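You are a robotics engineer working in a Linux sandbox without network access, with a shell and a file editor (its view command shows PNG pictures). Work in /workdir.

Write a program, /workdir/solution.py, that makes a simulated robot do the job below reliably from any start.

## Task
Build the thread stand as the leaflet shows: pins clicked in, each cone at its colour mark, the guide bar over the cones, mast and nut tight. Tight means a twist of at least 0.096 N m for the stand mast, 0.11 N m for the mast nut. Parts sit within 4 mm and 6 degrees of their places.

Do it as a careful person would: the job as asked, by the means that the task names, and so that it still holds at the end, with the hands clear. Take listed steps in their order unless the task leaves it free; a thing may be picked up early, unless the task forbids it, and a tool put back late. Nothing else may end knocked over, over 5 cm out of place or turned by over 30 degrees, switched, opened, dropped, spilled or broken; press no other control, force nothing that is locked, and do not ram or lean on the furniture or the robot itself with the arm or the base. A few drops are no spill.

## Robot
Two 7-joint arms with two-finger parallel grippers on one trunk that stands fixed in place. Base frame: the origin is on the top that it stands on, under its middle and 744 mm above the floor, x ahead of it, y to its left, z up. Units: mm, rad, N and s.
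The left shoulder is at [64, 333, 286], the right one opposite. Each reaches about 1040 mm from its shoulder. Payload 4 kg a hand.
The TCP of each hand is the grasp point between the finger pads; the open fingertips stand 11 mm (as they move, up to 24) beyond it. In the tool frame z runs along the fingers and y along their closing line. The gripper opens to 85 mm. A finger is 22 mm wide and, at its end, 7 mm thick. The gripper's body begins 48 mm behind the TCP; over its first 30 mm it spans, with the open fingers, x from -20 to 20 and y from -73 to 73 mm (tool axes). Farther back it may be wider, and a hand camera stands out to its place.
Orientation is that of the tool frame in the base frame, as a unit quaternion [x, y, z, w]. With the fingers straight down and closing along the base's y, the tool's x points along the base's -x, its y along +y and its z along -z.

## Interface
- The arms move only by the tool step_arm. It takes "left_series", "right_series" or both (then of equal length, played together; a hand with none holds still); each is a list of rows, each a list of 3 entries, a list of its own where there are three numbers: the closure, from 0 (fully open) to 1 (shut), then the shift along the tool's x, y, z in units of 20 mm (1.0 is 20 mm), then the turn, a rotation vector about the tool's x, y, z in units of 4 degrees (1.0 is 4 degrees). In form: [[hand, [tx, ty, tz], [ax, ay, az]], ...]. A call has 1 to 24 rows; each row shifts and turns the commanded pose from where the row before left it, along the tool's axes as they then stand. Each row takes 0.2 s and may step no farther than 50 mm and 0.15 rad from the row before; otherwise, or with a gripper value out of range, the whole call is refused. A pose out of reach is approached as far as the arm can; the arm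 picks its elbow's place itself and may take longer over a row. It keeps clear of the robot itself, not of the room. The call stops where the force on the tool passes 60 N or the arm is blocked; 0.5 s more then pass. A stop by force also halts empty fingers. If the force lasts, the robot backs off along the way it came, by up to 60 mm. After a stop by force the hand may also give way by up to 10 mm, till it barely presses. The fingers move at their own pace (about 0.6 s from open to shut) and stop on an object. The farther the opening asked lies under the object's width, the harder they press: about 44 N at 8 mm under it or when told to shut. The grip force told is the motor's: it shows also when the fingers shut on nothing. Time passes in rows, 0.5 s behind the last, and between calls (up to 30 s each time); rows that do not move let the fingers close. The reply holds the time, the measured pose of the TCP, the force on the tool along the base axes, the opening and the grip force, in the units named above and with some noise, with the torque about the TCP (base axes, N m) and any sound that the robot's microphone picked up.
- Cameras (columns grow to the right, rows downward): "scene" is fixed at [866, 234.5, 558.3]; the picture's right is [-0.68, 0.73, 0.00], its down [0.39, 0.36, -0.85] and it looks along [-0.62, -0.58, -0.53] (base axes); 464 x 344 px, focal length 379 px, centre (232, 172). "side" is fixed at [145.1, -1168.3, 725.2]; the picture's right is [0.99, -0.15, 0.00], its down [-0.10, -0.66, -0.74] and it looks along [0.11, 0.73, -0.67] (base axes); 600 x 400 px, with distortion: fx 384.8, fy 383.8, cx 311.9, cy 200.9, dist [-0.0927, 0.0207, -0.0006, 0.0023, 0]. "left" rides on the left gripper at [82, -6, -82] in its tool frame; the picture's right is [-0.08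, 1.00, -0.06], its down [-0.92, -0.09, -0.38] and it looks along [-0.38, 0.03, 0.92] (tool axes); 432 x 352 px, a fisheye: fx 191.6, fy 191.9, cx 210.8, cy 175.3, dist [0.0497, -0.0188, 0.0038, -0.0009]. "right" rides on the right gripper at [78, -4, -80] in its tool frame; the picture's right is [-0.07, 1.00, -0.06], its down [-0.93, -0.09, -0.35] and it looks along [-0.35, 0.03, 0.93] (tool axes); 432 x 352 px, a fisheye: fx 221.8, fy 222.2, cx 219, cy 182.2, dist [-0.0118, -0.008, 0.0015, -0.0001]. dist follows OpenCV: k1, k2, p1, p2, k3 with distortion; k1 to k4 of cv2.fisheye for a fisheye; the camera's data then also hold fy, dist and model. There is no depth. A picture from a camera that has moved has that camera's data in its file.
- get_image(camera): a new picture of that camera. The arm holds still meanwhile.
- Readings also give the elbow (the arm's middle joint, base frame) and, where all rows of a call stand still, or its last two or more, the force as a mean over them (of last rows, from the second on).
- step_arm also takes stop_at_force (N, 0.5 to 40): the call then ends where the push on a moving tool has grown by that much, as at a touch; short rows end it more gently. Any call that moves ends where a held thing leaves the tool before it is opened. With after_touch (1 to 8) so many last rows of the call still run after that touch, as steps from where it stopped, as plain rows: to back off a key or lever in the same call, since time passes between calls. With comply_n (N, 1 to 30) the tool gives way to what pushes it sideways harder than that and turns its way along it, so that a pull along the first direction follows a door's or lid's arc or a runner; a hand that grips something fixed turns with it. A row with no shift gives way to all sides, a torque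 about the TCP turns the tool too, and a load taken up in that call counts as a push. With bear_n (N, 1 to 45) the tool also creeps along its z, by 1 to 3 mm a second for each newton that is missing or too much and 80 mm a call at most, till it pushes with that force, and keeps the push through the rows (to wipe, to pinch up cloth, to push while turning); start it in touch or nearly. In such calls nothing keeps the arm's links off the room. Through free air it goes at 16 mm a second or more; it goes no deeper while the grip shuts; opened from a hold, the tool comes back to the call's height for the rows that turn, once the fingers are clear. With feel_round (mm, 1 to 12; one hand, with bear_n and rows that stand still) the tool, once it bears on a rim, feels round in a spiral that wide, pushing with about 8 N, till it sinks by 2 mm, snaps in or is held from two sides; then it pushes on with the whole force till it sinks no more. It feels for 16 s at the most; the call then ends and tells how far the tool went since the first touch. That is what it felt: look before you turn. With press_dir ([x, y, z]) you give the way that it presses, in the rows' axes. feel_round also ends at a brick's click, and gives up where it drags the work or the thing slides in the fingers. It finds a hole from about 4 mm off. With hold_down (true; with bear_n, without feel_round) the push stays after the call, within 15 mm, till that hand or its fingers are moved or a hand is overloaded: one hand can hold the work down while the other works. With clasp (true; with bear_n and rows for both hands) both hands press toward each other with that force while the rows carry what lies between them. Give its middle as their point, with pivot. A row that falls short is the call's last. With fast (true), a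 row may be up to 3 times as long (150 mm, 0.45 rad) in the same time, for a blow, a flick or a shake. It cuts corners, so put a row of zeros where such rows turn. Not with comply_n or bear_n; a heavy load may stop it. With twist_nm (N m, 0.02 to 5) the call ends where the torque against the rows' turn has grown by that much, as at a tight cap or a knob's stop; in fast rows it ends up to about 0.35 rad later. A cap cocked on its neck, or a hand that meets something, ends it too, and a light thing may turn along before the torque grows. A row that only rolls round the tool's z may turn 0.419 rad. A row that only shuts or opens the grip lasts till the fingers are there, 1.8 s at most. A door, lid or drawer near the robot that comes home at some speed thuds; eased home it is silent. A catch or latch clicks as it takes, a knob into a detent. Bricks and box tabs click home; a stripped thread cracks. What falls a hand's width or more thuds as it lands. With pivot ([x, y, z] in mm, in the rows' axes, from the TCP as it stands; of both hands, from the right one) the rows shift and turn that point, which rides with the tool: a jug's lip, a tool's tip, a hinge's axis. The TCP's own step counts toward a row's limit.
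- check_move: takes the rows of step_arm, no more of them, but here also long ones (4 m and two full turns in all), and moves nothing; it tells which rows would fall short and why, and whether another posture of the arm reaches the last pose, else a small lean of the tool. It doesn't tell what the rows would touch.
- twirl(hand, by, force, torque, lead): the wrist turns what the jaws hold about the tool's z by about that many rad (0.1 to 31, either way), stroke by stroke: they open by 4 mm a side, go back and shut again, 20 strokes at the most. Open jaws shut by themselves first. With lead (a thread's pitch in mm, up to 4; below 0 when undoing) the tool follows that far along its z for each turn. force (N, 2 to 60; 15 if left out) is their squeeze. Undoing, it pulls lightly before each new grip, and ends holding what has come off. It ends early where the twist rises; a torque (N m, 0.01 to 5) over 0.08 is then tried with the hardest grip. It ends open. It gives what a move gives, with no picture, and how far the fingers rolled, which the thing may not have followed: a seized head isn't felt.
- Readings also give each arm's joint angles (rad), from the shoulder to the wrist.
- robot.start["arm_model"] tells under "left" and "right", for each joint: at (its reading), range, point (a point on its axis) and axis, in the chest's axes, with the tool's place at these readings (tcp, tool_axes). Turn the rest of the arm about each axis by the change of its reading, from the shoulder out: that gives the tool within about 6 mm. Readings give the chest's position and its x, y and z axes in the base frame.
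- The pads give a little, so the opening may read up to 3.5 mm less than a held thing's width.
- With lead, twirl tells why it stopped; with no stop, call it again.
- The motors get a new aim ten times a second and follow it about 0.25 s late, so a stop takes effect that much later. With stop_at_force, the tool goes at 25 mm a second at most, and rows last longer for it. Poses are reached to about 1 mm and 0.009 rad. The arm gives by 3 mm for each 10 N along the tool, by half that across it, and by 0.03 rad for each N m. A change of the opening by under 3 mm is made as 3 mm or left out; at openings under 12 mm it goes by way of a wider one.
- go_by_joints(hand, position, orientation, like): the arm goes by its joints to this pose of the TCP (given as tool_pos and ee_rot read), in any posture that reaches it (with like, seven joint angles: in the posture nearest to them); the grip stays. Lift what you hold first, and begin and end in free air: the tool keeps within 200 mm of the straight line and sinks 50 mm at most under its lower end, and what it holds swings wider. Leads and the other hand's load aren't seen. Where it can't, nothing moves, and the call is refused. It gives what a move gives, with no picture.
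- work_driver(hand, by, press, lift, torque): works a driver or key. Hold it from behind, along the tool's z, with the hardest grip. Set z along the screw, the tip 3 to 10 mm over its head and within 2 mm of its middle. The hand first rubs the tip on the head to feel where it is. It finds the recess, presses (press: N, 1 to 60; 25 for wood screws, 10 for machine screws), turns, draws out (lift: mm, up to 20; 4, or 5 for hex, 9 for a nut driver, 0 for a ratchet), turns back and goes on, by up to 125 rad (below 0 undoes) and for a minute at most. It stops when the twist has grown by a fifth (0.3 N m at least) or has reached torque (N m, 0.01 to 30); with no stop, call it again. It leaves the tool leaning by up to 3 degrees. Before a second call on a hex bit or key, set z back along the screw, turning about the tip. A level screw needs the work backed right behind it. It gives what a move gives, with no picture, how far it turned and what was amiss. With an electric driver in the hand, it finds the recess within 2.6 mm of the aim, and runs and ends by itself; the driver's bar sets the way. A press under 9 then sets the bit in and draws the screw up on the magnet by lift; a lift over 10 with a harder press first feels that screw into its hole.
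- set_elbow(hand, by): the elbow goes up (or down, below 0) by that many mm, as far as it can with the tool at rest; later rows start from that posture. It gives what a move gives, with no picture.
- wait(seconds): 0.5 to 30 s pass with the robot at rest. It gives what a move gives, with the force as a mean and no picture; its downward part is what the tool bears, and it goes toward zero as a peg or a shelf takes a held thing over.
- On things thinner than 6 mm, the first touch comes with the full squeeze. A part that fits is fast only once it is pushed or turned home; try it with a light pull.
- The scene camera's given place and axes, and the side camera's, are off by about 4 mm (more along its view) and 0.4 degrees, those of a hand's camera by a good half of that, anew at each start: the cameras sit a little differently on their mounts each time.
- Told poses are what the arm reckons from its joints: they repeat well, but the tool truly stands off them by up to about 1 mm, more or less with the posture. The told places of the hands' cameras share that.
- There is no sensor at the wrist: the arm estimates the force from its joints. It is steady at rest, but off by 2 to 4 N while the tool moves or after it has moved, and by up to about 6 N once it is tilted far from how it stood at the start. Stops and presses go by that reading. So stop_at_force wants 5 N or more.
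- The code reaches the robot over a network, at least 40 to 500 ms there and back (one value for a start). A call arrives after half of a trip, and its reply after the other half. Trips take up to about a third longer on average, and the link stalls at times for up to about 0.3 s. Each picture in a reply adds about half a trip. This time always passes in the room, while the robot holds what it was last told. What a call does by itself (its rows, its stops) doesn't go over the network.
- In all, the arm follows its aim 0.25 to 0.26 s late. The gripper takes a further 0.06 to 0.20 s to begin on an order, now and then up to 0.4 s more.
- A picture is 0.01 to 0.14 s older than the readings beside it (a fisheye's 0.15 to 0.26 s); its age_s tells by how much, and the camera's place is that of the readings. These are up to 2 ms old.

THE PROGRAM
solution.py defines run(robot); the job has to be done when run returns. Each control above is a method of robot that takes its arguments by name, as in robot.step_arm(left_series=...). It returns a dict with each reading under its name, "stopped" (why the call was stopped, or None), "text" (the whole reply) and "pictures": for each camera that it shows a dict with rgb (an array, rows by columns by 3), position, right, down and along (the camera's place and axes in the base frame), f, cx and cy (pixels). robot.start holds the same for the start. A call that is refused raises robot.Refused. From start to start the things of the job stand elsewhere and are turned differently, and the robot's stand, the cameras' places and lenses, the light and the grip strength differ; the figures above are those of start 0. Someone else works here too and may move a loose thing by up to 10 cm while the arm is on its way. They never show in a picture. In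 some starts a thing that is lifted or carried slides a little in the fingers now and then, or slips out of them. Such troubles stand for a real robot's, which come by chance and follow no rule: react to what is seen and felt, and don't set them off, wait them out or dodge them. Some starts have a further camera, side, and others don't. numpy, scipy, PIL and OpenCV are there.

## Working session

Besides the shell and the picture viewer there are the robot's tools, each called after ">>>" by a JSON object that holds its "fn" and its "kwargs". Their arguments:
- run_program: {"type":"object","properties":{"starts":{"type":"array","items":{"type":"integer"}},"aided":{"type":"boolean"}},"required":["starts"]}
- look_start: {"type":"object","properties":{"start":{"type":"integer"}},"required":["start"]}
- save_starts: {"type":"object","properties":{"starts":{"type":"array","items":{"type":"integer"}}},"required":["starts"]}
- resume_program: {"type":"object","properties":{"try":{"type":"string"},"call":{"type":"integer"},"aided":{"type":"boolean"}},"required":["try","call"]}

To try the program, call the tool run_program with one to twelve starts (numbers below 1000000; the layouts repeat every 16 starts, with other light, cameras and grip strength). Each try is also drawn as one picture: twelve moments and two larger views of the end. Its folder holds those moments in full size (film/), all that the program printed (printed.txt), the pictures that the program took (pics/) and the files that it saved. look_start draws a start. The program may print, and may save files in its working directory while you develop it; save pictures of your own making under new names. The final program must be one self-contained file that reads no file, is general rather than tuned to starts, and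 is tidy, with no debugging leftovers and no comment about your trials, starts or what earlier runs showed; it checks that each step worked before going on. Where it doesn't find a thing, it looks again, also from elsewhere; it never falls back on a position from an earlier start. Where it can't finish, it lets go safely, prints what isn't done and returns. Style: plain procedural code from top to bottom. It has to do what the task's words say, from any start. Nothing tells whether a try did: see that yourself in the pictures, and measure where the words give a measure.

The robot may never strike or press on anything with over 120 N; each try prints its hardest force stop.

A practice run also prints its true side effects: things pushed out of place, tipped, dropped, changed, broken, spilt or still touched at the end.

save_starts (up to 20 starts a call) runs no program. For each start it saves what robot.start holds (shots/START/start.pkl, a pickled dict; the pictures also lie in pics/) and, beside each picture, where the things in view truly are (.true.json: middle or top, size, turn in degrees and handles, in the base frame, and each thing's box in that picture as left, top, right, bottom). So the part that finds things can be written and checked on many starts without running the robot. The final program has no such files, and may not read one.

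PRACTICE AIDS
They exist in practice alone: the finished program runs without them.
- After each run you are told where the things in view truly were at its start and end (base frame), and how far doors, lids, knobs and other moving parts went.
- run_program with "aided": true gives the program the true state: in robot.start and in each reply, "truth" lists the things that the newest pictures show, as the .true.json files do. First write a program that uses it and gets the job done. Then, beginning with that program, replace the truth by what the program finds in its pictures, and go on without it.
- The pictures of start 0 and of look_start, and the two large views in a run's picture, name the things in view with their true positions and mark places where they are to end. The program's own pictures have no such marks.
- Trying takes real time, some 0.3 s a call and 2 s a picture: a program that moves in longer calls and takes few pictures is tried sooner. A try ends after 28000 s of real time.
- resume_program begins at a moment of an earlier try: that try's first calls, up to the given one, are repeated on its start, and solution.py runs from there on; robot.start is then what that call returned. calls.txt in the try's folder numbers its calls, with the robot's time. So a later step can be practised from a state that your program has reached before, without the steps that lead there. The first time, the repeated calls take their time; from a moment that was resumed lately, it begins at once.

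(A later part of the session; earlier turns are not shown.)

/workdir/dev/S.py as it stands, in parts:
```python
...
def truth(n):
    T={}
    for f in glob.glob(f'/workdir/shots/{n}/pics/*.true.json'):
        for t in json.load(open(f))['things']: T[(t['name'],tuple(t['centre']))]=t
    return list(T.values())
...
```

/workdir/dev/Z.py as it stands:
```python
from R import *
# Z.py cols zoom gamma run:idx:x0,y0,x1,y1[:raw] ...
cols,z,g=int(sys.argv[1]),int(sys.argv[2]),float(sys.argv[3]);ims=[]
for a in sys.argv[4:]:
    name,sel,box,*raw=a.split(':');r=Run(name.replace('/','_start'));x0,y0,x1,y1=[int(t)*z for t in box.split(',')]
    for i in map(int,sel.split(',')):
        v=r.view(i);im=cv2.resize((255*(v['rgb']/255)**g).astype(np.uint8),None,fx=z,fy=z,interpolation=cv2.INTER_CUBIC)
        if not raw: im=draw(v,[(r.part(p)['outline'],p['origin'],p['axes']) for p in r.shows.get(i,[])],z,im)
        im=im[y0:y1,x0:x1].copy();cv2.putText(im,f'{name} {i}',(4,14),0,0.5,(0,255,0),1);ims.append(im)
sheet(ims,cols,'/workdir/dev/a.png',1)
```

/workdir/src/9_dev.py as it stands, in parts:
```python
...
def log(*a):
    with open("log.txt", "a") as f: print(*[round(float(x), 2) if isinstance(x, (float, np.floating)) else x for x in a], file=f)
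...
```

>>> {"fn": "run_program", "kwargs": {"starts": [4,13,6,12,5,9]}}

```text
start 4: the program ran to its end; ended at 567 s after 472 calls; force stops 0; side effects: stand pin3 is still touched; picture: runs/014_start4/film.png
truly, at the start (base frame, mm): thread stand base middle [197.0, 309.0, 16.0], turned 98.0 degrees; felt pad middle [289.0, -53.0, 11.0], turned -80.0 degrees; cone holder middle [254.0, -105.0, 26.0], turned -92.0 degrees; blue thread cone middle [272.0, 536.0, 53.0], turned -169.0 degrees; felt pad middle [274.0, 30.0, 11.0], turned -80.0 degrees; cone holder middle [236.0, -37.0, 26.0], turned 111.0 degrees; white thread cone middle [205.0, 621.0, 53.0], turned -174.0 degrees; felt pad middle [368.0, -39.0, 11.0], turned -80.0 degrees; cone holder middle [212.0, 17.0, 26.0], turned 28.0 degrees; red thread cone middle [282.0, 601.0, 53.0], turned -21.0 degrees; felt pad middle [353.0, 44.0, 11.0], turned -80.0 degrees; cone holder middle [210.0, 63.0, 26.0], turned -86.0 degrees; yellow thread cone middle [212.0, 552.0, 53.0], turned -140.0 degrees; thread guide bar middle [191.0, 696.0, 18.0], turned -4.0 degrees; spool pin middle [167.0, -124.0, 51.0], turned -143.0 degrees; spool pin middle [156.0, -65.0, 51.0], turned 30.0 degrees
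truly, at the end (base frame, mm): thread stand base middle [197.0, 309.0, 16.0], turned 98.0 degrees; felt pad middle [301.0, -60.0, 11.0], turned -90.0 degrees; cone holder middle [245.0, -110.0, 26.0], turned -92.0 degrees; blue thread cone middle [272.0, 536.0, 53.0], turned -169.0 degrees; felt pad middle [223.0, 68.0, 29.0], turned -87.0 degrees; cone holder middle [228.0, -42.0, 26.0], turned 110.0 degrees; white thread cone middle [205.0, 621.0, 53.0], turned -174.0 degrees; felt pad middle [367.0, -41.0, 30.0], turned -106.0 degrees; cone holder middle [205.0, 12.0, 26.0], turned 28.0 degrees; red thread cone middle [282.0, 601.0, 53.0], turned -21.0 degrees; felt pad middle [339.0, 85.0, 11.0], turned 21.0 degrees; cone holder middle [200.0, 59.0, 26.0], turned -91.0 degrees; yellow thread cone middle [212.0, 552.0, 53.0], turned -140.0 degrees; thread guide bar middle [191.0, 696.0, 18.0], turned -4.0 degrees; spool pin middle [159.0, -128.0, 51.0], turned -146.0 degrees; spool pin middle [149.0, -69.0, 51.0], turned 28.0 degrees

start 13: the program ran to its end; ended at 651 s after 554 calls; force stops 0; side effects: none; picture: runs/014_start13/film.png
truly, at the start (base frame, mm): thread stand base middle [183.0, -395.0, 12.0], turned 86.0 degrees; felt pad middle [296.0, -749.0, 6.0], turned -94.0 degrees; cone holder middle [238.0, -774.0, 22.0], turned -69.0 degrees; blue thread cone middle [279.0, -136.0, 49.0], turned -78.0 degrees; felt pad middle [301.0, -664.0, 6.0], turned -94.0 degrees; cone holder middle [243.0, -723.0, 22.0], turned 2.0 degrees; white thread cone middle [289.0, -51.0, 49.0], turned 113.0 degrees; felt pad middle [377.0, -755.0, 6.0], turned -94.0 degrees; cone holder middle [209.0, -672.0, 22.0], turned 33.0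 degrees; red thread cone middle [350.0, -145.0, 49.0], turned -77.0 degrees; felt pad middle [383.0, -670.0, 6.0], turned -94.0 degrees; cone holder middle [241.0, -623.0, 22.0], turned -45.0 degrees; yellow thread cone middle [380.0, -85.0, 49.0], turned 27.0 degrees; thread guide bar middle [292.0, 37.0, 13.0], turned -15.0 degrees; spool pin middle [178.0, -792.0, 47.0], turned -24.0 degrees; spool pin middle [162.0, -728.0, 47.0], turned -62.0 degrees
truly, at the end (base frame, mm): thread stand base middle [183.0, -395.0, 12.0], turned 86.0 degrees; felt pad middle [280.0, -732.0, 6.0], turned -80.0 degrees; cone holder middle [324.0, -791.0, 22.0], turned -72.0 degrees; blue thread cone middle [279.0, -136.0, 49.0], turned -78.0 degrees; felt pad middle [299.0, -664.0, 26.0], turned -46.0 degrees; cone holder middle [240.0, -718.0, 22.0], turned 2.0 degrees; white thread cone middle [289.0, -51.0, 49.0], turned 113.0 degrees; felt pad middle [386.0, -749.0, 26.0], turned -69.0 degrees; cone holder middle [209.0, -672.0, 22.0], turned 33.0 degrees; red thread cone middle [350.0, -145.0, 49.0], turned -77.0 degrees; felt pad middle [357.0, -670.0, 6.0], turned -87.0 degrees; cone holder middle [241.0, -623.0, 22.0], turned -45.0 degrees; yellow thread cone middle [380.0, -85.0, 49.0], turned 27.0 degrees; thread guide bar middle [292.0, 37.0, 13.0], turned -15.0 degrees; spool pin middle [178.0, -792.0, 47.0], turned -24.0 degrees; spool pin middle [162.0, -729.0, 47.0], turned -62.0 degrees

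start 6: the program ran to its end; ended at 381 s after 283 calls; force stops 0; side effects: stand pad2 on the floor; picture: runs/014_start6/film.png
truly, at the start (base frame, mm): thread stand base middle [222.0, 341.0, 10.0], turned 100.0 degrees; felt pad middle [311.0, -3.0, 4.0], turned -78.0 degrees; cone holder middle [264.0, -43.0, 20.0], turned 11.0 degrees; blue thread cone middle [303.0, 633.0, 47.0], turned 46.0 degrees; felt pad middle [293.0, 80.0, 4.0], turned -78.0 degrees; cone holder middle [222.0, -19.0, 20.0], turned -145.0 degrees; white thread cone middle [188.0, 710.0, 47.0], turned -64.0 degrees; felt pad middle [390.0, 14.0, 4.0], turned -78.0 degrees; cone holder middle [214.0, 63.0, 20.0], turned -28.0 degrees; red thread cone middle [287.0, 696.0, 47.0], turned 101.0 degrees; felt pad middle [372.0, 97.0, 4.0], turned -78.0 degrees; cone holder middle [228.0, 128.0, 20.0], turned -175.0 degrees; yellow thread cone middle [210.0, 617.0, 47.0], turned 110.0 degrees; thread guide bar middle [167.0, 768.0, 11.0], turned -169.0 degrees; spool pin middle [210.0, -72.0, 45.0], turned -53.0 degrees; spool pin middle [157.0, -16.0, 45.0], turned -149.0 degrees
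truly, at the end (base frame, mm): thread stand base middle [222.0, 341.0, 10.0], turned 100.0 degrees; felt pad middle [323.0, -1.0, 4.0], turned -81.0 degrees; cone holder middle [294.0, -55.0, 20.0], turned 12.0 degrees; blue thread cone middle [303.0, 633.0, 47.0], turned 46.0 degrees; felt pad middle [306.0, 99.0, 4.0], turned -62.0 degrees; cone holder middle [223.0, -17.0, 20.0], turned -145.0 degrees; white thread cone middle [188.0, 710.0, 47.0], turned -64.0 degrees; cone holder middle [215.0, 64.0, 20.0], turned -28.0 degrees; red thread cone middle [287.0, 696.0, 47.0], turned 101.0 degrees; felt pad middle [344.0, 132.0, 4.0], turned -123.0 degrees; cone holder middle [228.0, 129.0, 20.0], turned -175.0 degrees; yellow thread cone middle [210.0, 617.0, 47.0], turned 110.0 degrees; thread guide bar middle [167.0, 768.0, 11.0], turned -169.0 degrees; spool pin middle [214.0, -70.0, 45.0], turned -53.0 degrees; spool pin middle [160.0, -15.0, 45.0], turned -148.0 degrees; spool pin middle [167.0, 41.0, 45.0], turned 158.0 degrees

start 12: the program ran to its end; ended at 581 s after 432 calls; force stops 0; side effects: none; picture: runs/014_start12/film.png
truly, at the start (base frame, mm): thread stand base middle [198.0, 324.0, 13.0], turned 103.0 degrees; felt pad middle [295.0, -32.0, 7.0], turned -82.0 degrees; cone holder middle [219.0, -83.0, 23.0], turned 80.0 degrees; blue thread cone middle [222.0, 594.0, 51.0], turned 63.0 degrees; felt pad middle [284.0, 54.0, 7.0], turned -82.0 degrees; cone holder middle [240.0, -33.0, 23.0], turned -175.0 degrees; white thread cone middle [300.0, 718.0, 51.0], turned -94.0 degrees; felt pad middle [378.0, -21.0, 7.0], turned -82.0 degrees; cone holder middle [231.0, 33.0, 23.0], turned 95.0 degrees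; red thread cone middle [201.0, 691.0, 51.0], turned -119.0 degrees; felt pad middle [366.0, 66.0, 7.0], turned -82.0 degrees; cone holder middle [181.0, 89.0, 23.0], turned -171.0 degrees; yellow thread cone middle [291.0, 596.0, 51.0], turned -7.0 degrees; thread guide bar middle [186.0, 778.0, 14.0], turned 12.0 degrees; spool pin middle [166.0, -100.0, 49.0], turned -158.0 degrees; spool pin middle [157.0, -39.0, 49.0], turned -139.0 degrees
truly, at the end (base frame, mm): thread stand base middle [198.0, 324.0, 13.0], turned 103.0 degrees; felt pad middle [238.0, -11.0, 26.0], turned -152.0 degrees; cone holder middle [212.0, -85.0, 23.0], turned 79.0 degrees; blue thread cone middle [222.0, 594.0, 51.0], turned 63.0 degrees; felt pad middle [281.0, 56.0, 7.0], turned -89.0 degrees; cone holder middle [235.0, -34.0, 23.0], turned -175.0 degrees; white thread cone middle [300.0, 718.0, 51.0], turned -94.0 degrees; felt pad middle [365.0, -18.0, 7.0], turned -74.0 degrees; cone holder middle [227.0, 31.0, 23.0], turned 94.0 degrees; red thread cone middle [201.0, 691.0, 51.0], turned -119.0 degrees; felt pad middle [326.0, 77.0, 7.0], turned -43.0 degrees; cone holder middle [177.0, 88.0, 23.0], turned -171.0 degrees; yellow thread cone middle [291.0, 596.0, 51.0], turned -7.0 degrees; thread guide bar middle [186.0, 778.0, 14.0], turned 12.0 degrees; spool pin middle [160.0, -101.0, 49.0], turned -158.0 degrees; spool pin middle [152.0, -39.0, 49.0], turned -140.0 degrees

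start 5: the program ran to its end; ended at 1073 s after 680 calls; force stops 0; side effects: none; picture: runs/014_start5/film.png
truly, at the start (base frame, mm): thread stand base middle [200.0, -376.0, 11.0], turned 80.0 degrees; felt pad middle [172.0, -735.0, 5.0], turned -103.0 degrees; cone holder middle [83.0, -754.0, 21.0], turned 179.0 degrees; blue thread cone middle [295.0, -118.0, 49.0], turned 78.0 degrees; felt pad middle [192.0, -649.0, 5.0], turned -103.0 degrees; cone holder middle [103.0, -714.0, 21.0], turned -93.0 degrees; white thread cone middle [313.0, -8.0, 49.0], turned 96.0 degrees; felt pad middle [254.0, -754.0, 5.0], turned -103.0 degrees; cone holder middle [127.0, -632.0, 21.0], turned -59.0 degrees; red thread cone middle [408.0, -39.0, 49.0], turned 13.0 degrees; felt pad middle [274.0, -668.0, 5.0], turned -103.0 degrees; cone holder middle [121.0, -579.0, 21.0], turned 179.0 degrees; yellow thread cone middle [375.0, -125.0, 49.0], turned -47.0 degrees; thread guide bar middle [342.0, 49.0, 12.0], turned 159.0 degrees; spool pin middle [6.0, -742.0, 47.0], turned 179.0 degrees; spool pin middle [62.0, -685.0, 47.0], turned 147.0 degrees
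truly, at the end (base frame, mm): thread stand base middle [200.0, -376.0, 11.0], turned 80.0 degrees; felt pad middle [173.0, -680.0, 5.0], turned -29.0 degrees; cone holder middle [93.0, -752.0, 21.0], turned -180.0 degrees; blue thread cone middle [295.0, -118.0, 49.0], turned 78.0 degrees; felt pad middle [222.0, -637.0, 5.0], turned -87.0 degrees; cone holder middle [113.0, -711.0, 21.0], turned -92.0 degrees; white thread cone middle [313.0, -8.0, 49.0], turned 96.0 degrees; felt pad middle [265.0, -738.0, 5.0], turned -101.0 degrees; cone holder middle [137.0, -629.0, 21.0], turned -58.0 degrees; red thread cone middle [408.0, -39.0, 49.0], turned 13.0 degrees; felt pad middle [275.0, -659.0, 5.0], turned -132.0 degrees; cone holder middle [129.0, -576.0, 21.0], turned -180.0 degrees; yellow thread cone middle [375.0, -125.0, 49.0], turned -47.0 degrees; thread guide bar middle [342.0, 49.0, 12.0], turned 159.0 degrees; spool pin middle [23.0, -740.0, 47.0], turned -180.0 degrees; spool pin middle [79.0, -682.0, 47.0], turned 146.0 degrees

start 9: the program ran to its end; ended at 293 s after 210 calls; force stops 0; side effects: none; picture: runs/014_start9/film.png
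truly, at the start (base frame, mm): thread stand base middle [303.0, -620.0, 9.0], turned 85.0 degrees; felt pad middle [380.0, -956.0, 3.0], turned -87.0 degrees; cone holder middle [320.0, -1001.0, 19.0], turned 78.0 degrees; blue thread cone middle [427.0, -249.0, 46.0], turned 50.0 degrees; felt pad middle [375.0, -872.0, 3.0], turned -87.0 degrees; cone holder middle [283.0, -951.0, 19.0], turned -69.0 degrees; white thread cone middle [439.0, -313.0, 46.0], turned 97.0 degrees; felt pad middle [459.0, -951.0, 3.0], turned -87.0 degrees; cone holder middle [292.0, -896.0, 19.0], turned 160.0 degrees; red thread cone middle [364.0, -306.0, 46.0], turned -146.0 degrees; felt pad middle [455.0, -868.0, 3.0], turned -87.0 degrees; cone holder middle [314.0, -828.0, 19.0], turned 139.0 degrees; yellow thread cone middle [338.0, -228.0, 46.0], turned -24.0 degrees; thread guide bar middle [345.0, -155.0, 10.0], turned 170.0 degrees; spool pin middle [271.0, -1018.0, 43.0], turned 55.0 degrees; spool pin middle [247.0, -951.0, 43.0], turned 40.0 degrees
truly, at the end (base frame, mm): thread stand base middle [303.0, -620.0, 9.0], turned 85.0 degrees; felt pad middle [382.0, -954.0, 3.0], turned -89.0 degrees; cone holder middle [335.0, -996.0, 19.0], turned 76.0 degrees; blue thread cone middle [427.0, -249.0, 46.0], turned 50.0 degrees; felt pad middle [382.0, -865.0, 22.0], turned -74.0 degrees; cone holder middle [286.0, -950.0, 19.0], turned -70.0 degrees; white thread cone middle [439.0, -313.0, 46.0], turned 97.0 degrees; felt pad middle [462.0, -950.0, 3.0], turned -86.0 degrees; cone holder middle [295.0, -894.0, 19.0], turned 160.0 degrees; red thread cone middle [364.0, -306.0, 46.0], turned -146.0 degrees; felt pad middle [458.0, -867.0, 3.0], turned -86.0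 degrees; cone holder middle [317.0, -827.0, 19.0], turned 139.0 degrees; yellow thread cone middle [338.0, -228.0, 46.0], turned -24.0 degrees; thread guide bar middle [345.0, -155.0, 10.0], turned 170.0 degrees; spool pin middle [306.0, -983.0, 5.0], turned -52.0 degrees; spool pin middle [251.0, -949.0, 43.0], turned 40.0 degrees
```

```bash
cd /workdir; for s in 4 13 6 12 5 9; do grep -h "^RES" runs/014_start$s/log.txt | grep -v skip | sed "s/^RES/$s/"; done | sort -k2,2nr -k3,3n -k4,4n | awk '{printf "%s L%s sq%s b%s %s z%.1f/%.1f F%.0f g%.1f/%.1f s%.2f d[%.0f %.0f] t[%.0f %.0f] v%s\n",$1,$2,$3,$4,$5,$6,$7,$8,$9,$10,$11,$12,$14,$15,$16,$17}'
```

```text
5 L0 sq3 b0 ok z-1.3/0.9 F4 g-2.1/-2.1 s0.61 d[0 0] t[-0 -0] v36
12 L0 sq3 b2.5 ok z0.3/2.6 F1 g-0.8/-0.8 s0.58 d[-1 0] t[-0 -1] v31
5 L0 sq3 b2.5 ok z1.8/3.9 F-1 g-2.6/-2.6 s0.03 d[2 3] t[-0 4] v101
9 L0 sq3 b2.5 ok z0.5/2.1 F1 g-3.4/-3.4 s0.61 d[-1 -0] t[-0 0] v27
4 L0 sq6 b0 LOST z0.3/2.0 F3 g-0.8/-6.8 s0.13 d[1 1] t[-1 4] v43
5 L0 sq6 b0 ok z-1.3/0.5 F4 g-0.9/-0.9 s0.51 d[0 -0] t[-0 0] v44
12 L0 sq6 b2.5 ok z0.4/2.7 F2 g-3.2/-3.2 s0.64 d[-0 -1] t[0 1] v55
6 L0 sq6 b2.5 ok z-0.7/1.7 F0 g-0.8/-0.8 s0.58 d[0 -0] t[-0 1] v16
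12 L0 sq10 b0 ok z0.5/2.9 F6 g-4.3/-4.3 s0.61 d[0 -0] t[-0 -0] v38
13 L0 sq10 b0 LOST z-1.6/0.5 F1 g-2.0/-11.5 s0.09 d[1 -1] t[-0 -5] v37
4 L0 sq10 b0 LOST z0.1/2.1 F4 g-2.0/-9.6 s0.11 d[0 -0] t[-0 -2] v63
5 L0 sq10 b0 ok z-1.2/0.7 F5 g-0.9/-0.9 s0.55 d[0 -0] t[-1 -1] v60
12 L0 sq10 b2.5 ok z0.2/2.5 F1 g-1.4/-1.4 s0.52 d[-0 -0] t[-0 -1] v24
4 L0 sq10 b2.5 LOST z0.3/9.6 F15 g-5.2/-11.2 s0.17 d[-1 -2] t[0 -11] v66
5 L0 sq10 b2.5 ok z-1.1/0.4 F1 g-0.2/-0.2 s0.53 d[-0 0] t[-1 -0] v53
12 L0 sq20 b0 LOST z1.1/2.2 F4 g-1.0/-19.9 s0.06 d[0 1] t[-0 6] v35
4 L0 sq20 b0 ok z0.0/4.4 F-1 g-19.2/-19.6 s0.09 d[0 -2] t[0 -3] v27
5 L0 sq20 b0 ok z-1.3/0.2 F3 g-0.2/-0.2 s0.52 d[-1 0] t[-2 -4] v99
6 L0 sq20 b0 ok z-0.6/1.2 F4 g-0.2/-18.9 s0.12 d[0 0] t[-1 6] v36
9 L0 sq20 b0 ok z-0.5/2.1 F2 g-3.8/-3.8 s0.61 d[-1 0] t[-0 0] v25
12 L0 sq20 b2.5 ok z0.5/2.8 F1 g-0.8/-0.8 s0.58 d[-0 -1] t[-0 1] v65
13 L0 sq20 b2.5 ok z-1.6/0.7 F1 g-2.0/-2.0 s0.56 d[-1 1] t[-1 -1] v24
4 L0 sq20 b2.5 LOST z0.3/17.1 F26 g-17.6/-20.8 s0.02 d[1 1] t[-0 1] v55
5 L0 sq20 b2.5 ok z-1.2/1.0 F0 g-0.2/-0.2 s0.60 d[0 -1] t[-2 -1] v70
9 L0 sq20 b2.5 ok z-0.1/2.0 F1 g-0.5/-0.5 s0.60 d[-0 -0] t[0 1] v18
13 L-8 sq3 b0 LOST z-1.5/0.3 F3 g-1.1/-4.3 s0.13 d[-1 -1] t[0 -3] v29
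5 L-8 sq3 b0 ok z-0.7/0.5 F4 g-0.7/-0.7 s0.56 d[-0 -1] t[-2 -1] v32
12 L-8 sq3 b2.5 ok z8.2/11.4 F6 g-2.3/-2.8 s0.11 d[1 -1] t[0 -1] v47
5 L-8 sq3 b2.5 ok z-1.3/0.7 F1 g-0.9/-0.9 s0.65 d[-0 -1] t[-1 1] v40
4 L-8 sq6 b0 ok z0.4/2.2 F3 g-2.8/-2.8 s0.70 d[-1 0] t[2 1] v49
5 L-8 sq6 b0 ok z-1.3/0.7 F4 g-1.9/-1.9 s0.52 d[1 -1] t[-1 0] v75
12 L-8 sq6 b2.5 ok z0.4/2.4 F2 g-0.8/-0.8 s0.59 d[0 -1] t[-0 1] v40
13 L-8 sq6 b2.5 LOST z-1.4/6.0 F7 g-2.7/-7.2 s0.11 d[-0 1] t[0 1] v45
4 L-8 sq6 b2.5 ok z0.3/2.5 F-1 g-1.2/-1.2 s0.56 d[-0 -0] t[-1 -0] v21
13 L-8 sq10 b0 LOST z-1.3/6.2 F16 g-4.7/-9.5 s0.13 d[2 2] t[-0 4] v84
4 L-8 sq10 b0 ok z0.2/1.8 F2 g-0.4/-0.4 s0.48 d[-0 0] t[0 -0] v76
5 L-8 sq10 b0 ok z-1.2/0.7 F3 g-1.9/-1.9 s0.66 d[0 -0] t[0 4] v18
6 L-8 sq10 b0 ok z-0.5/1.2 F6 g-0.8/-0.8 s0.60 d[-0 -0] t[-1 -1] v20
13 L-8 sq10 b2.5 LOST z-1.4/10.3 F15 g-7.5/-11.1 s0.09 d[-0 0] t[0 3] v57
5 L-8 sq10 b2.5 ok z-1.4/1.1 F3 g-3.3/-3.3 s0.59 d[0 -0] t[-1 -2] v97
12 L-8 sq20 b0 ok z0.5/3.8 F6 g-9.8/-20.4 s0.14 d[-1 0] t[0 8] v61
13 L-8 sq20 b0 LOST z-1.5/14.7 F28 g-18.3/-21.0 s0.18 d[4 -1] t[-2 -2] v75
5 L-8 sq20 b0 ok z-1.0/3.0 F-2 g-19.9/-19.9 s0.19 d[-2 -1] t[0 2] v56
13 L-8 sq20 b2.5 ok z-1.5/2.5 F4 g-19.4/-19.4 s0.09 d[-1 -3] t[0 -7] v51
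4 L-8 sq20 b2.5 ok z0.2/4.2 F0 g-20.0/-20.0 s0.15 d[-1 -0] t[0 -1] v52
5 L-8 sq20 b2.5 ok z-1.4/1.0 F1 g-3.8/-3.8 s0.57 d[-0 0] t[1 1] v84
12 L-16 sq3 b0 ok z0.6/2.1 F5 g-0.8/-0.8 s0.65 d[0 -1] t[0 1] v29
13 L-16 sq3 b0 ok z-1.3/0.4 F5 g-0.0/-0.0 s0.62 d[-1 1] t[-3 -3] v31
4 L-16 sq3 b0 LOST z0.0/1.8 F3 g-2.0/-2.8 s0.10 d[0 -1] t[-0 -6] v61
5 L-16 sq3 b0 ok z-0.8/0.7 F3 g-2.6/-3.1 s0.06 d[-0 1] t[-0 2] v34
6 L-16 sq3 b0 ok z-0.3/1.1 F3 g-0.2/-0.2 s0.60 d[-1 -0] t[-1 -0] v45
9 L-16 sq3 b0 ok z0.0/1.6 F3 g-2.7/-2.7 s0.74 d[-1 0] t[0 1] v16
13 L-16 sq3 b2.5 LOST z-1.5/4.0 F5 g-2.3/-3.0 s0.11 d[-1 1] t[-0 2] v89
4 L-16 sq3 b2.5 ok z6.3/7.8 F-1 g-2.8/-2.8 s0.18 d[-0 -0] t[-0 -9] v45
5 L-16 sq3 b2.5 ok z-0.9/1.2 F-0 g-2.6/-2.6 s0.13 d[0 -0] t[0 -3] v16
12 L-16 sq6 b0 LOST z0.5/2.7 F6 g-3.9/-5.8 s0.12 d[0 -0] t[-0 -6] v27
13 L-16 sq6 b0 LOST z-1.4/0.4 F2 g-1.4/-5.6 s0.04 d[1 1] t[0 -0] v33
4 L-16 sq6 b0 LOST z0.3/2.1 F4 g-0.8/-7.2 s0.12 d[-1 -1] t[-0 -5] v35
5 L-16 sq6 b0 ok z-1.0/0.6 F8 g-0.2/-0.2 s0.66 d[0 -0] t[-2 -2] v28
13 L-16 sq6 b2.5 ok z-1.2/1.4 F-2 g-0.7/-0.7 s0.58 d[-0 0] t[0 3] v22
4 L-16 sq6 b2.5 LOST z0.2/2.9 F-2 g-3.6/-5.6 s0.31 d[1 0] t[0 -7] v74
5 L-16 sq6 b2.5 ok z-1.1/1.1 F0 g-2.1/-6.7 s0.06 d[-1 -1] t[-1 -4] v81
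12 L-16 sq10 b0 ok z-0.7/2.3 F4 g-0.3/-0.3 s0.65 d[0 -1] t[-1 -1] v22
13 L-16 sq10 b0 LOST z-1.3/7.2 F15 g-3.6/-11.5 s0.06 d[-2 -2] t[0 3] v54
5 L-16 sq10 b0 ok z-0.8/0.8 F3 g-0.2/-0.2 s0.61 d[-1 -1] t[-2 -4] v58
6 L-16 sq10 b0 ok z4.0/3.9 F1 g-12.2/-9.3 s0.08 d[0 1] t[0 0] v39
12 L-16 sq10 b2.5 ok z0.4/2.5 F-0 g-2.8/-2.8 s0.63 d[-0 -0] t[-0 -0] v20
13 L-16 sq10 b2.5 ok z-1.4/8.0 F14 g-6.3/-11.1 s0.23 d[2 3] t[-0 6] v64
4 L-16 sq10 b2.5 ok z0.1/3.2 F-1 g-11.6/-11.6 s0.22 d[0 0] t[0 -2] v71
12 L-16 sq20 b0 LOST z7.5/19.0 F33 g-15.5/-20.4 s0.05 d[-2 -2] t[0 -8] v50
4 L-16 sq20 b0 ok z-0.2/2.0 F3 g-0.8/-0.8 s0.64 d[-0 -0] t[-1 -2] v16
5 L-16 sq20 b0 ok z-1.2/3.3 F9 g-18.9/-19.4 s0.05 d[-1 0] t[0 1] v47
6 L-16 sq20 b0 LOST z0.1/1.6 F5 g-3.9/-19.9 s0.09 d[-0 -0] t[0 2] v42
13 L-16 sq20 b2.5 ok z-1.3/2.9 F1 g-20.0/-20.0 s0.06 d[-1 -0] t[0 1] v61
4 L-16 sq20 b2.5 LOST z0.3/15.6 F18 g-18.3/-20.4 s0.31 d[1 2] t[2 -3] v30
5 L-16 sq20 b2.5 ok z-0.7/1.0 F-0 g-2.6/-2.6 s0.58 d[-0 0] t[-2 -3] v30
9 L-16 sq20 b2.5 ok z-0.3/3.9 F0 g-20.1/-20.1 s0.14 d[-1 0] t[-1 6] v21
13 L-24 sq3 b0 ok z-1.2/0.8 F1 g-2.0/-2.3 s0.11 d[-1 -1] t[-1 -2] v18
5 L-24 sq3 b0 ok z-0.8/1.1 F6 g-2.1/-2.6 s0.13 d[-2 -2] t[-0 -3] v42
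13 L-24 sq3 b2.5 LOST z-1.3/3.5 F4 g-1.1/-3.9 s0.10 d[-1 -1] t[0 -1] v72
5 L-24 sq3 b2.5 ok z-0.9/1.1 F-1 g-0.2/-0.2 s0.67 d[-0 -0] t[-0 -0] v92
12 L-24 sq6 b0 ok z0.7/2.9 F8 g-6.3/-6.3 s0.15 d[-2 -2] t[0 -2] v58
13 L-24 sq6 b0 ok z-1.3/0.7 F3 g-2.0/-7.5 s0.05 d[-1 2] t[0 -0] v47
5 L-24 sq6 b0 ok z-0.7/0.9 F5 g-2.1/-2.1 s0.74 d[0 -0] t[-1 -0] v26
6 L-24 sq6 b0 ok z-0.3/1.1 F7 g-0.2/-0.2 s0.62 d[0 -0] t[1 2] v25
13 L-24 sq6 b2.5 LOST z-0.9/5.2 F6 g-3.9/-7.2 s0.16 d[1 2] t[1 7] v81
5 L-24 sq6 b2.5 ok z-0.8/1.1 F-0 g-0.2/-0.2 s0.70 d[-0 -0] t[-1 -2] v49
13 L-24 sq10 b0 LOST z-1.5/0.8 F2 g-2.7/-9.9 s0.11 d[-0 2] t[-0 2] v20
4 L-24 sq10 b0 LOST z5.2/10.6 F8 g-7.2/-10.8 s0.12 d[-0 -0] t[-1 -0] v41
5 L-24 sq10 b0 ok z-0.7/2.0 F0 g-9.3/-9.3 s0.09 d[-1 -0] t[0 4] v63
13 L-24 sq10 b2.5 LOST z-1.4/11.6 F14 g-8.3/-10.8 s0.09 d[-0 -0] t[-0 2] v87
4 L-24 sq10 b2.5 ok z0.3/3.3 F0 g-12.4/-9.2 s0.07 d[1 1] t[0 2] v19
5 L-24 sq10 b2.5 ok z-0.9/2.4 F1 g-11.7/-11.7 s0.00 d[0 1] t[0 1] v21
6 L-24 sq10 b2.5 ok z0.7/3.1 F1 g-9.3/-9.3 s0.12 d[-0 -2] t[-1 -8] v23
13 L-24 sq20 b0 LOST z-1.1/2.4 F6 g-3.9/-20.0 s0.10 d[-0 -2] t[0 -9] v78
4 L-24 sq20 b0 LOST z0.5/2.4 F3 g-4.0/-19.6 s0.03 d[-2 -2] t[0 -2] v24
5 L-24 sq20 b0 ok z8.0/12.0 F11 g-19.4/-20.1 s0.09 d[-2 -1] t[0 1] v87
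6 L-24 sq20 b0 ok z-0.0/3.4 F16 g-18.9/-19.9 s0.12 d[3 1] t[-0 4] v28
13 L-24 sq20 b2.5 LOST z-1.2/15.6 F23 g-18.0/-20.7 s0.09 d[-0 -1] t[0 0] v70
5 L-24 sq20 b2.5 ok z-0.8/3.0 F4 g-19.4/-19.9 s-0.01 d[1 0] t[-0 0] v68
6 L-24 sq20 b2.5 ok z7.4/11.8 F8 g-19.4/-19.9 s0.14 d[1 0] t[-0 -7] v33
12 L-32 sq3 b0 ok z1.4/2.4 F6 g-1.9/-2.3 s0.59 d[1 -1] t[3 3] v63
13 L-32 sq3 b0 ok z-1.2/0.6 F2 g-2.3/-2.7 s0.21 d[2 2] t[-0 7] v35
5 L-32 sq3 b0 ok z-1.0/1.4 F3 g-2.6/-3.1 s0.13 d[-1 -0] t[-1 1] v38
12 L-32 sq3 b2.5 ok z0.7/3.0 F3 g-2.8/-2.8 s0.19 d[0 1] t[0 2] v45
4 L-32 sq3 b2.5 LOST z0.6/3.4 F-0 g-0.8/-2.4 s0.09 d[0 -0] t[-0 0] v47
5 L-32 sq3 b2.5 ok z-0.6/1.4 F-0 g-3.1/-3.1 s0.10 d[-1 -1] t[0 -4] v51
6 L-32 sq3 b2.5 LOST z-0.5/2.2 F3 g-1.4/-3.1 s0.17 d[-0 0] t[1 -2] v18
12 L-32 sq6 b0 LOST z0.8/2.3 F4 g-1.4/-6.7 s0.04 d[1 0] t[-0 -3] v43
13 L-32 sq6 b0 LOST z-1.1/5.4 F11 g-3.6/-5.6 s0.21 d[-0 -1] t[-1 -4] v43
4 L-32 sq6 b0 LOST z0.8/3.2 F2 g-3.2/-6.0 s0.17 d[-0 -1] t[-1 -2] v37
5 L-32 sq6 b0 ok z-0.6/1.1 F2 g-4.3/-4.3 s0.74 d[-0 0] t[-2 -1] v24
6 L-32 sq6 b0 ok z-0.1/1.3 F5 g-0.2/-0.2 s0.68 d[-0 -0] t[1 1] v30
13 L-32 sq6 b2.5 ok z-1.2/1.0 F-1 g-3.9/-3.9 s0.68 d[-0 0] t[1 1] v67
5 L-32 sq6 b2.5 LOST z-0.6/2.9 F1 g-1.4/-6.7 s0.18 d[-0 -0] t[-1 -2] v65
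12 L-32 sq10 b0 ok z0.5/3.3 F5 g-9.8/-10.2 s0.14 d[-1 -0] t[-1 -1] v53
4 L-32 sq10 b0 LOST z0.5/2.0 F2 g-0.4/-10.4 s0.19 d[-0 -0] t[1 1] v68
5 L-32 sq10 b0 ok z-0.4/1.9 F6 g-9.1/-9.8 s0.02 d[-1 -0] t[1 1] v78
12 L-32 sq10 b2.5 ok z0.6/3.4 F1 g-0.8/-0.3 s0.64 d[-1 -0] t[2 2] v16
13 L-32 sq10 b2.5 ok z-1.0/2.3 F1 g-9.5/-9.5 s0.03 d[-0 -1] t[-0 -6] v40
5 L-32 sq10 b2.5 ok z-1.0/2.0 F2 g-3.8/-10.3 s0.17 d[-1 1] t[1 -2] v90
12 L-32 sq20 b0 LOST z0.9/2.5 F7 g-3.4/-20.4 s0.01 d[1 0] t[-0 -1] v18
13 L-32 sq20 b0 LOST z-1.1/1.6 F4 g-3.6/-19.4 s-0.02 d[0 0] t[-0 -2] v27
4 L-32 sq20 b0 LOST z0.4/3.3 F3 g-4.0/-19.6 s-0.02 d[1 0] t[-0 -2] v59
5 L-32 sq20 b0 ok z-0.7/3.1 F0 g-19.9/-19.9 s0.06 d[1 0] t[-0 -2] v73
12 L-32 sq20 b2.5 ok z0.6/3.5 F1 g-0.3/-0.3 s0.61 d[-1 -0] t[-1 -4] v33
13 L-32 sq20 b2.5 ok z-1.0/1.2 F-1 g-0.0/-0.0 s0.60 d[-1 0] t[3 4] v16
4 L-32 sq20 b2.5 ok z0.5/4.2 F-1 g-18.8/-19.6 s0.10 d[-1 -1] t[-0 -1] v33
5 L-32 sq20 b2.5 ok z8.0/12.0 F2 g-19.4/-19.4 s0.10 d[1 -2] t[1 -2] v95
```

```bash
cd /workdir && python dev/Z.py 4 3 0.6 014/4:53,54,25,26,42,43,48,49:140,110,290,260:raw 014/13:73,74,44,83:140,110,290,260:raw
```

```text
(no output)
```

View /workdir/dev/a.png

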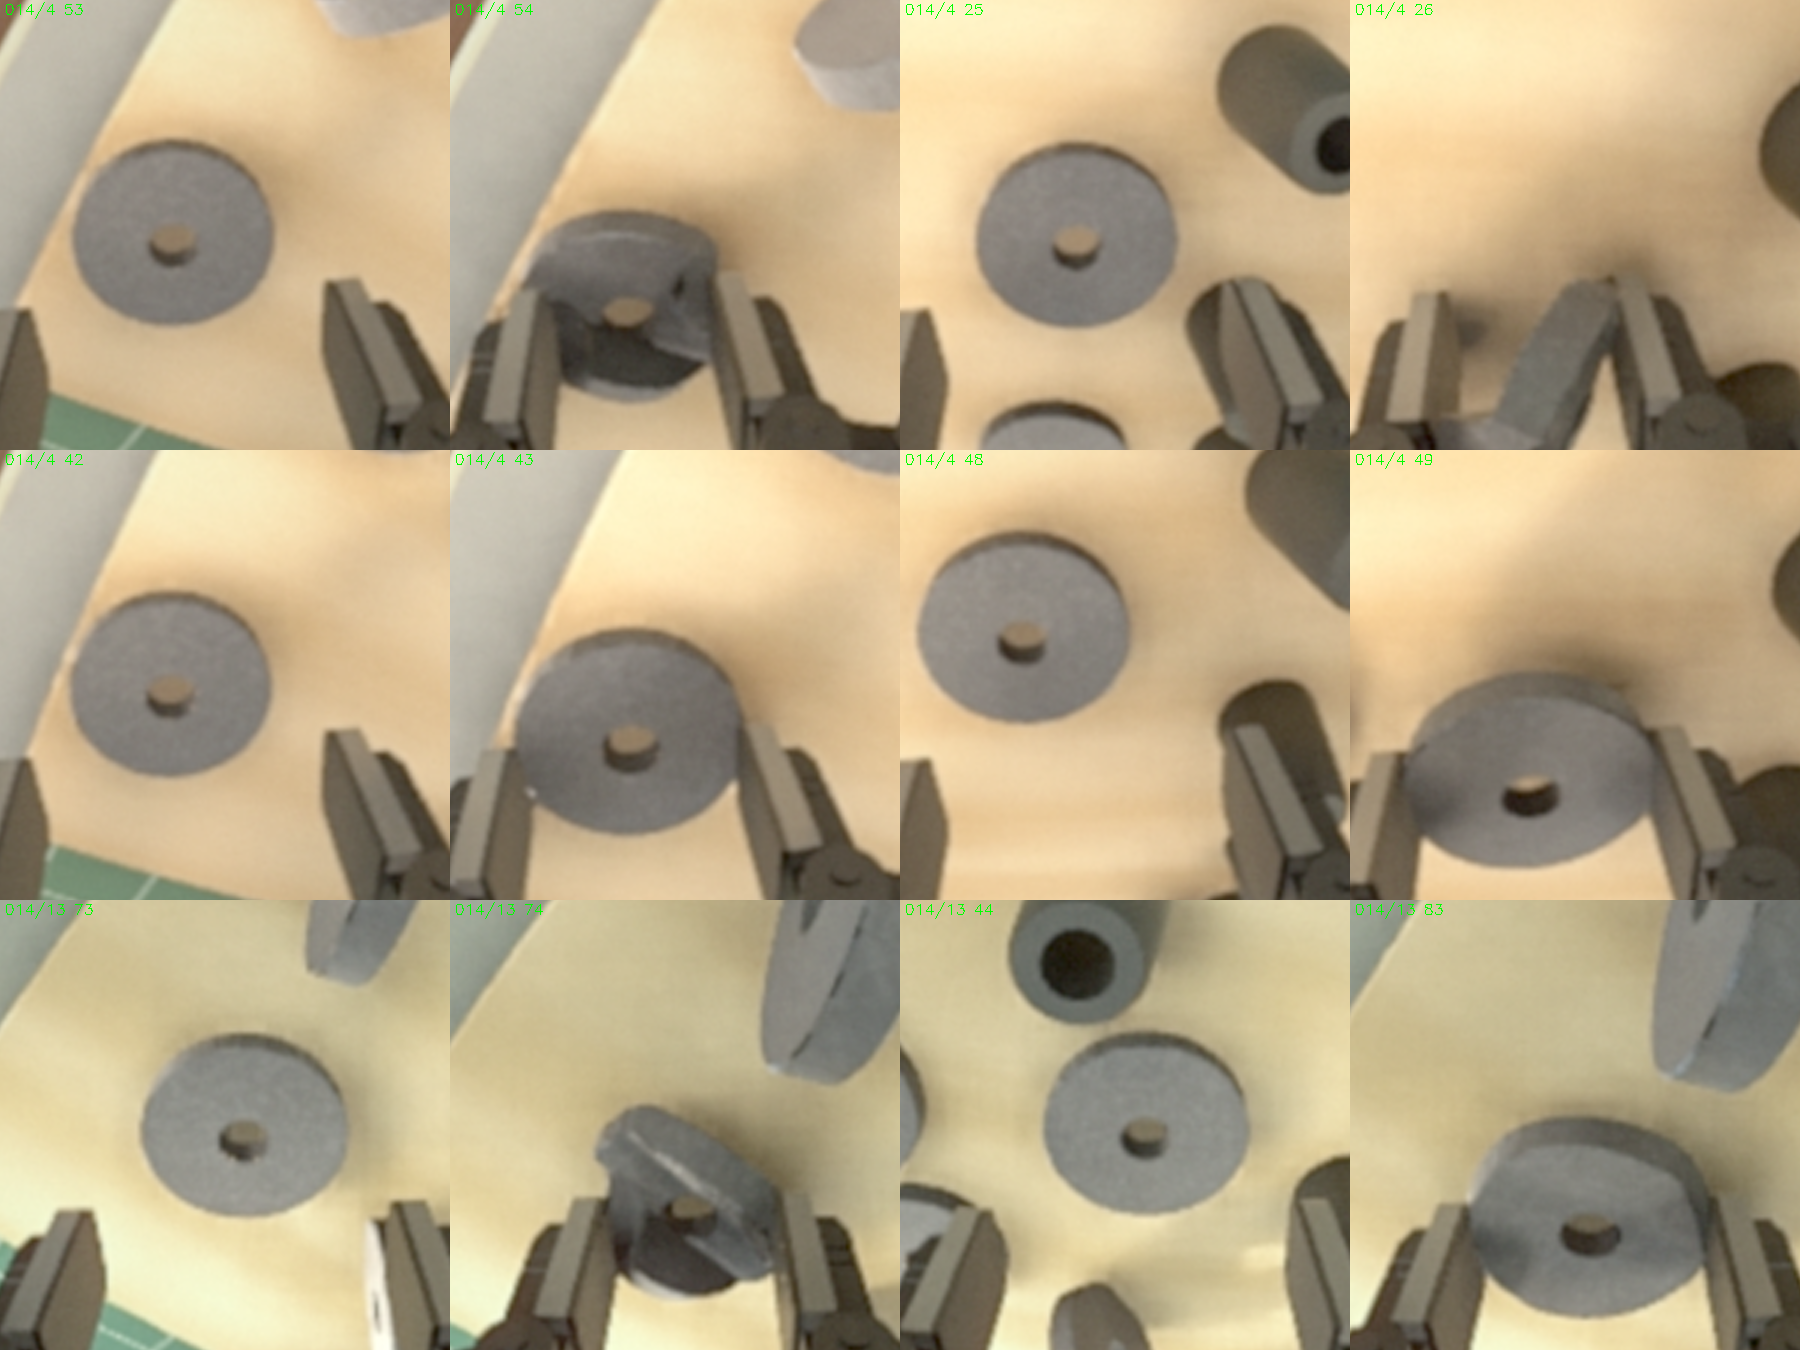

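```bash
cd /workdir/dev && cat > t9.py <<'E'
from R import *
import re
rows=[]
for f in sorted(glob.glob('/workdir/runs/01[23]*/log.txt')):
    n=int(f.split('start')[1].split('/')[0]);T=[t for t in truth(n) if 'pad' in t['name']]
    if n==1: print(T[0])
    py=T[0].get('turn',T[0].get('yaw',T[0].get('turn_deg')))
    if py is None: py=[v for k,v in T[0].items() if 'turn' in k or 'yaw' in k][0]
    for b in open(f).read().split('===== ')[1:]:
        if not b.startswith('pad') or '\ngap' not in b: continue
        L=b.split('\n');i=next(i for i,l in enumerate(L) if l.startswith('gap'))
        w=float(L[i].split()[2]);N=lambda l:[float(x) for x in re.findall(r'-?\d+\.?\d*',l)]
        c=N(L[i-2]);yaw,lean=N(next(l for l in L if l.startswith('plan')))[-2:]
        lost=[k for k,l in enumerate(L) if 'left the' in l];off=[k for k,l in enumerate(L) if l.startswith('off')]
        rows.append(((yaw-py+90)%180-90,f[14:17],n,L[0][-1],lean,round(c[7]-w,1),c[8],'LOST' if lost and (not off or lost[0]<off[0]) else ''))
for r in sorted(rows): print('%.0f'%r[0],*r[1:],end=' | ')
E
python t9.py; python Z.py 3 5 0.6 014/4:54,26,29:160,150,280,270:raw 014/13:74,69,86:160,150,280,270:raw
```

```text
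{'name': 'felt pad', 'centre': [271.0, -756.0, 7.0], 'size': [53.0, 53.0, 9.0], 'yaw': -90.0, 'tilt': 0, 'foot_top_z': [3.0, 12.0]}
-86 013 13 1 -8.0 -1.2 23.0 LOST | -86 013 13 2 -8.0 -1.5 23.5  | -85 012 4 0 -8.0 -0.5 29.8  | -85 013 4 0 -8.0 -0.3 20.6 LOST | -85 013 4 1 -8.0 -0.3 20.6 LOST | -63 012 9 0 -8.0 -2.8 30.0  | 4 013 13 0 -8.0 -6.4 0.1 LOST | 27 012 9 0 0.0 -2.8 30.2  | 27 012 9 0 8.0 -3.1 26.8  | 29 013 10 0 -8.0 -1.9 14.4  | 29 013 10 0 0.0 -1.9 18.2  | 30 012 1 0 -8.0 -1.9 28.7  | 31 012 7 0 -8.0 -1.8 31.1  | 31 012 7 0 0.0 -1.8 30.8  | 32 013 11 0 -8.0 -1.5 20.6  | 33 013 6 0 -8.0 -1.5 24.0  | 33 013 8 0 -8.0 -1.1 20.1  | 33 013 14 0 -8.0 -1.4 17.5  | 33 013 14 0 -8.0 -1.4 20.6  | 35 013 4 0 -8.0 -1.1 20.9  | 35 013 4 0 -8.0 -1.1 21.6  | 37 012 3 0 -8.0 -0.6 25.4  | 37 012 3 0 -8.0 -0.6 27.5  | 37 012 3 0 -8.0 -0.6 28.1  | 37 012 3 0 -8.0 -0.6 28.4  | 37 013 0 0 -8.0 -0.9 22.1  | 37 013 0 0 -8.0 -0.9 26.4  | 37 013 0 0 -8.0 -0.4 25.7  | 37 013 0 0 -8.0 -0.4 25.8  | 37 013 12 0 -8.0 -1.0 19.7  | 37 013 12 0 -8.0 -0.8 19.2  | 38 013 15 0 -8.0 -0.5 30.0  | 42 012 9 0 -8.0 -0.3 35.3  | 43 013 5 0 -8.0 -0.3 21.8  | 43 013 5 0 -8.0 -0.3 22.3  | 43 013 5 0 -8.0 -0.3 22.4  | 43 013 5 0 -8.0 -0.3 22.8  | 44 013 10 0 -8.0 -0.0 21.0 LOST | 45 012 1 0 -8.0 0.0 26.6  | 45 012 1 0 0.0 0.0 28.1  | 46 012 7 0 -8.0 -0.3 35.2  | 46 012 7 0 -8.0 -0.3 35.3  | 47 013 11 0 -8.0 0.2 33.0  | 47 013 11 0 -8.0 0.2 34.2  | 47 013 11 0 -8.0 0.2 34.4  | 48 013 6 0 -8.0 -0.3 32.8  | 48 013 6 1 -8.0 -0.3 29.2  | 48 013 8 0 -8.0 -0.2 21.9  | 48 013 8 0 -8.0 -0.2 23.4 LOST | 48 013 8 0 -8.0 -0.2 23.8  | 48 013 14 0 -8.0 -0.3 21.9  | 50 013 4 2 -8.0 -1.1 21.5  | 50 013 4 2 -8.0 -0.7 20.7  | 52 013 12 0 -8.0 -0.8 19.9  | 59 013 10 0 -8.0 -1.5 16.3  | 60 012 1 0 -8.0 -1.5 28.7  | 63 013 14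 0 -8.0 -3.1 20.1  | 67 013 12 0 -8.0 -4.3 6.3  | 78 013 6 0 -8.0 -2.2 17.3  | 78 013 6 0 -8.0 -1.0 24.4 LOST | 80 012 4 1 -8.0 -11.7 0.4  | 80 013 4 0 -8.0 -2.3 13.3 LOST | 80 013 4 1 -8.0 -1.9 17.2 LOST | 
```

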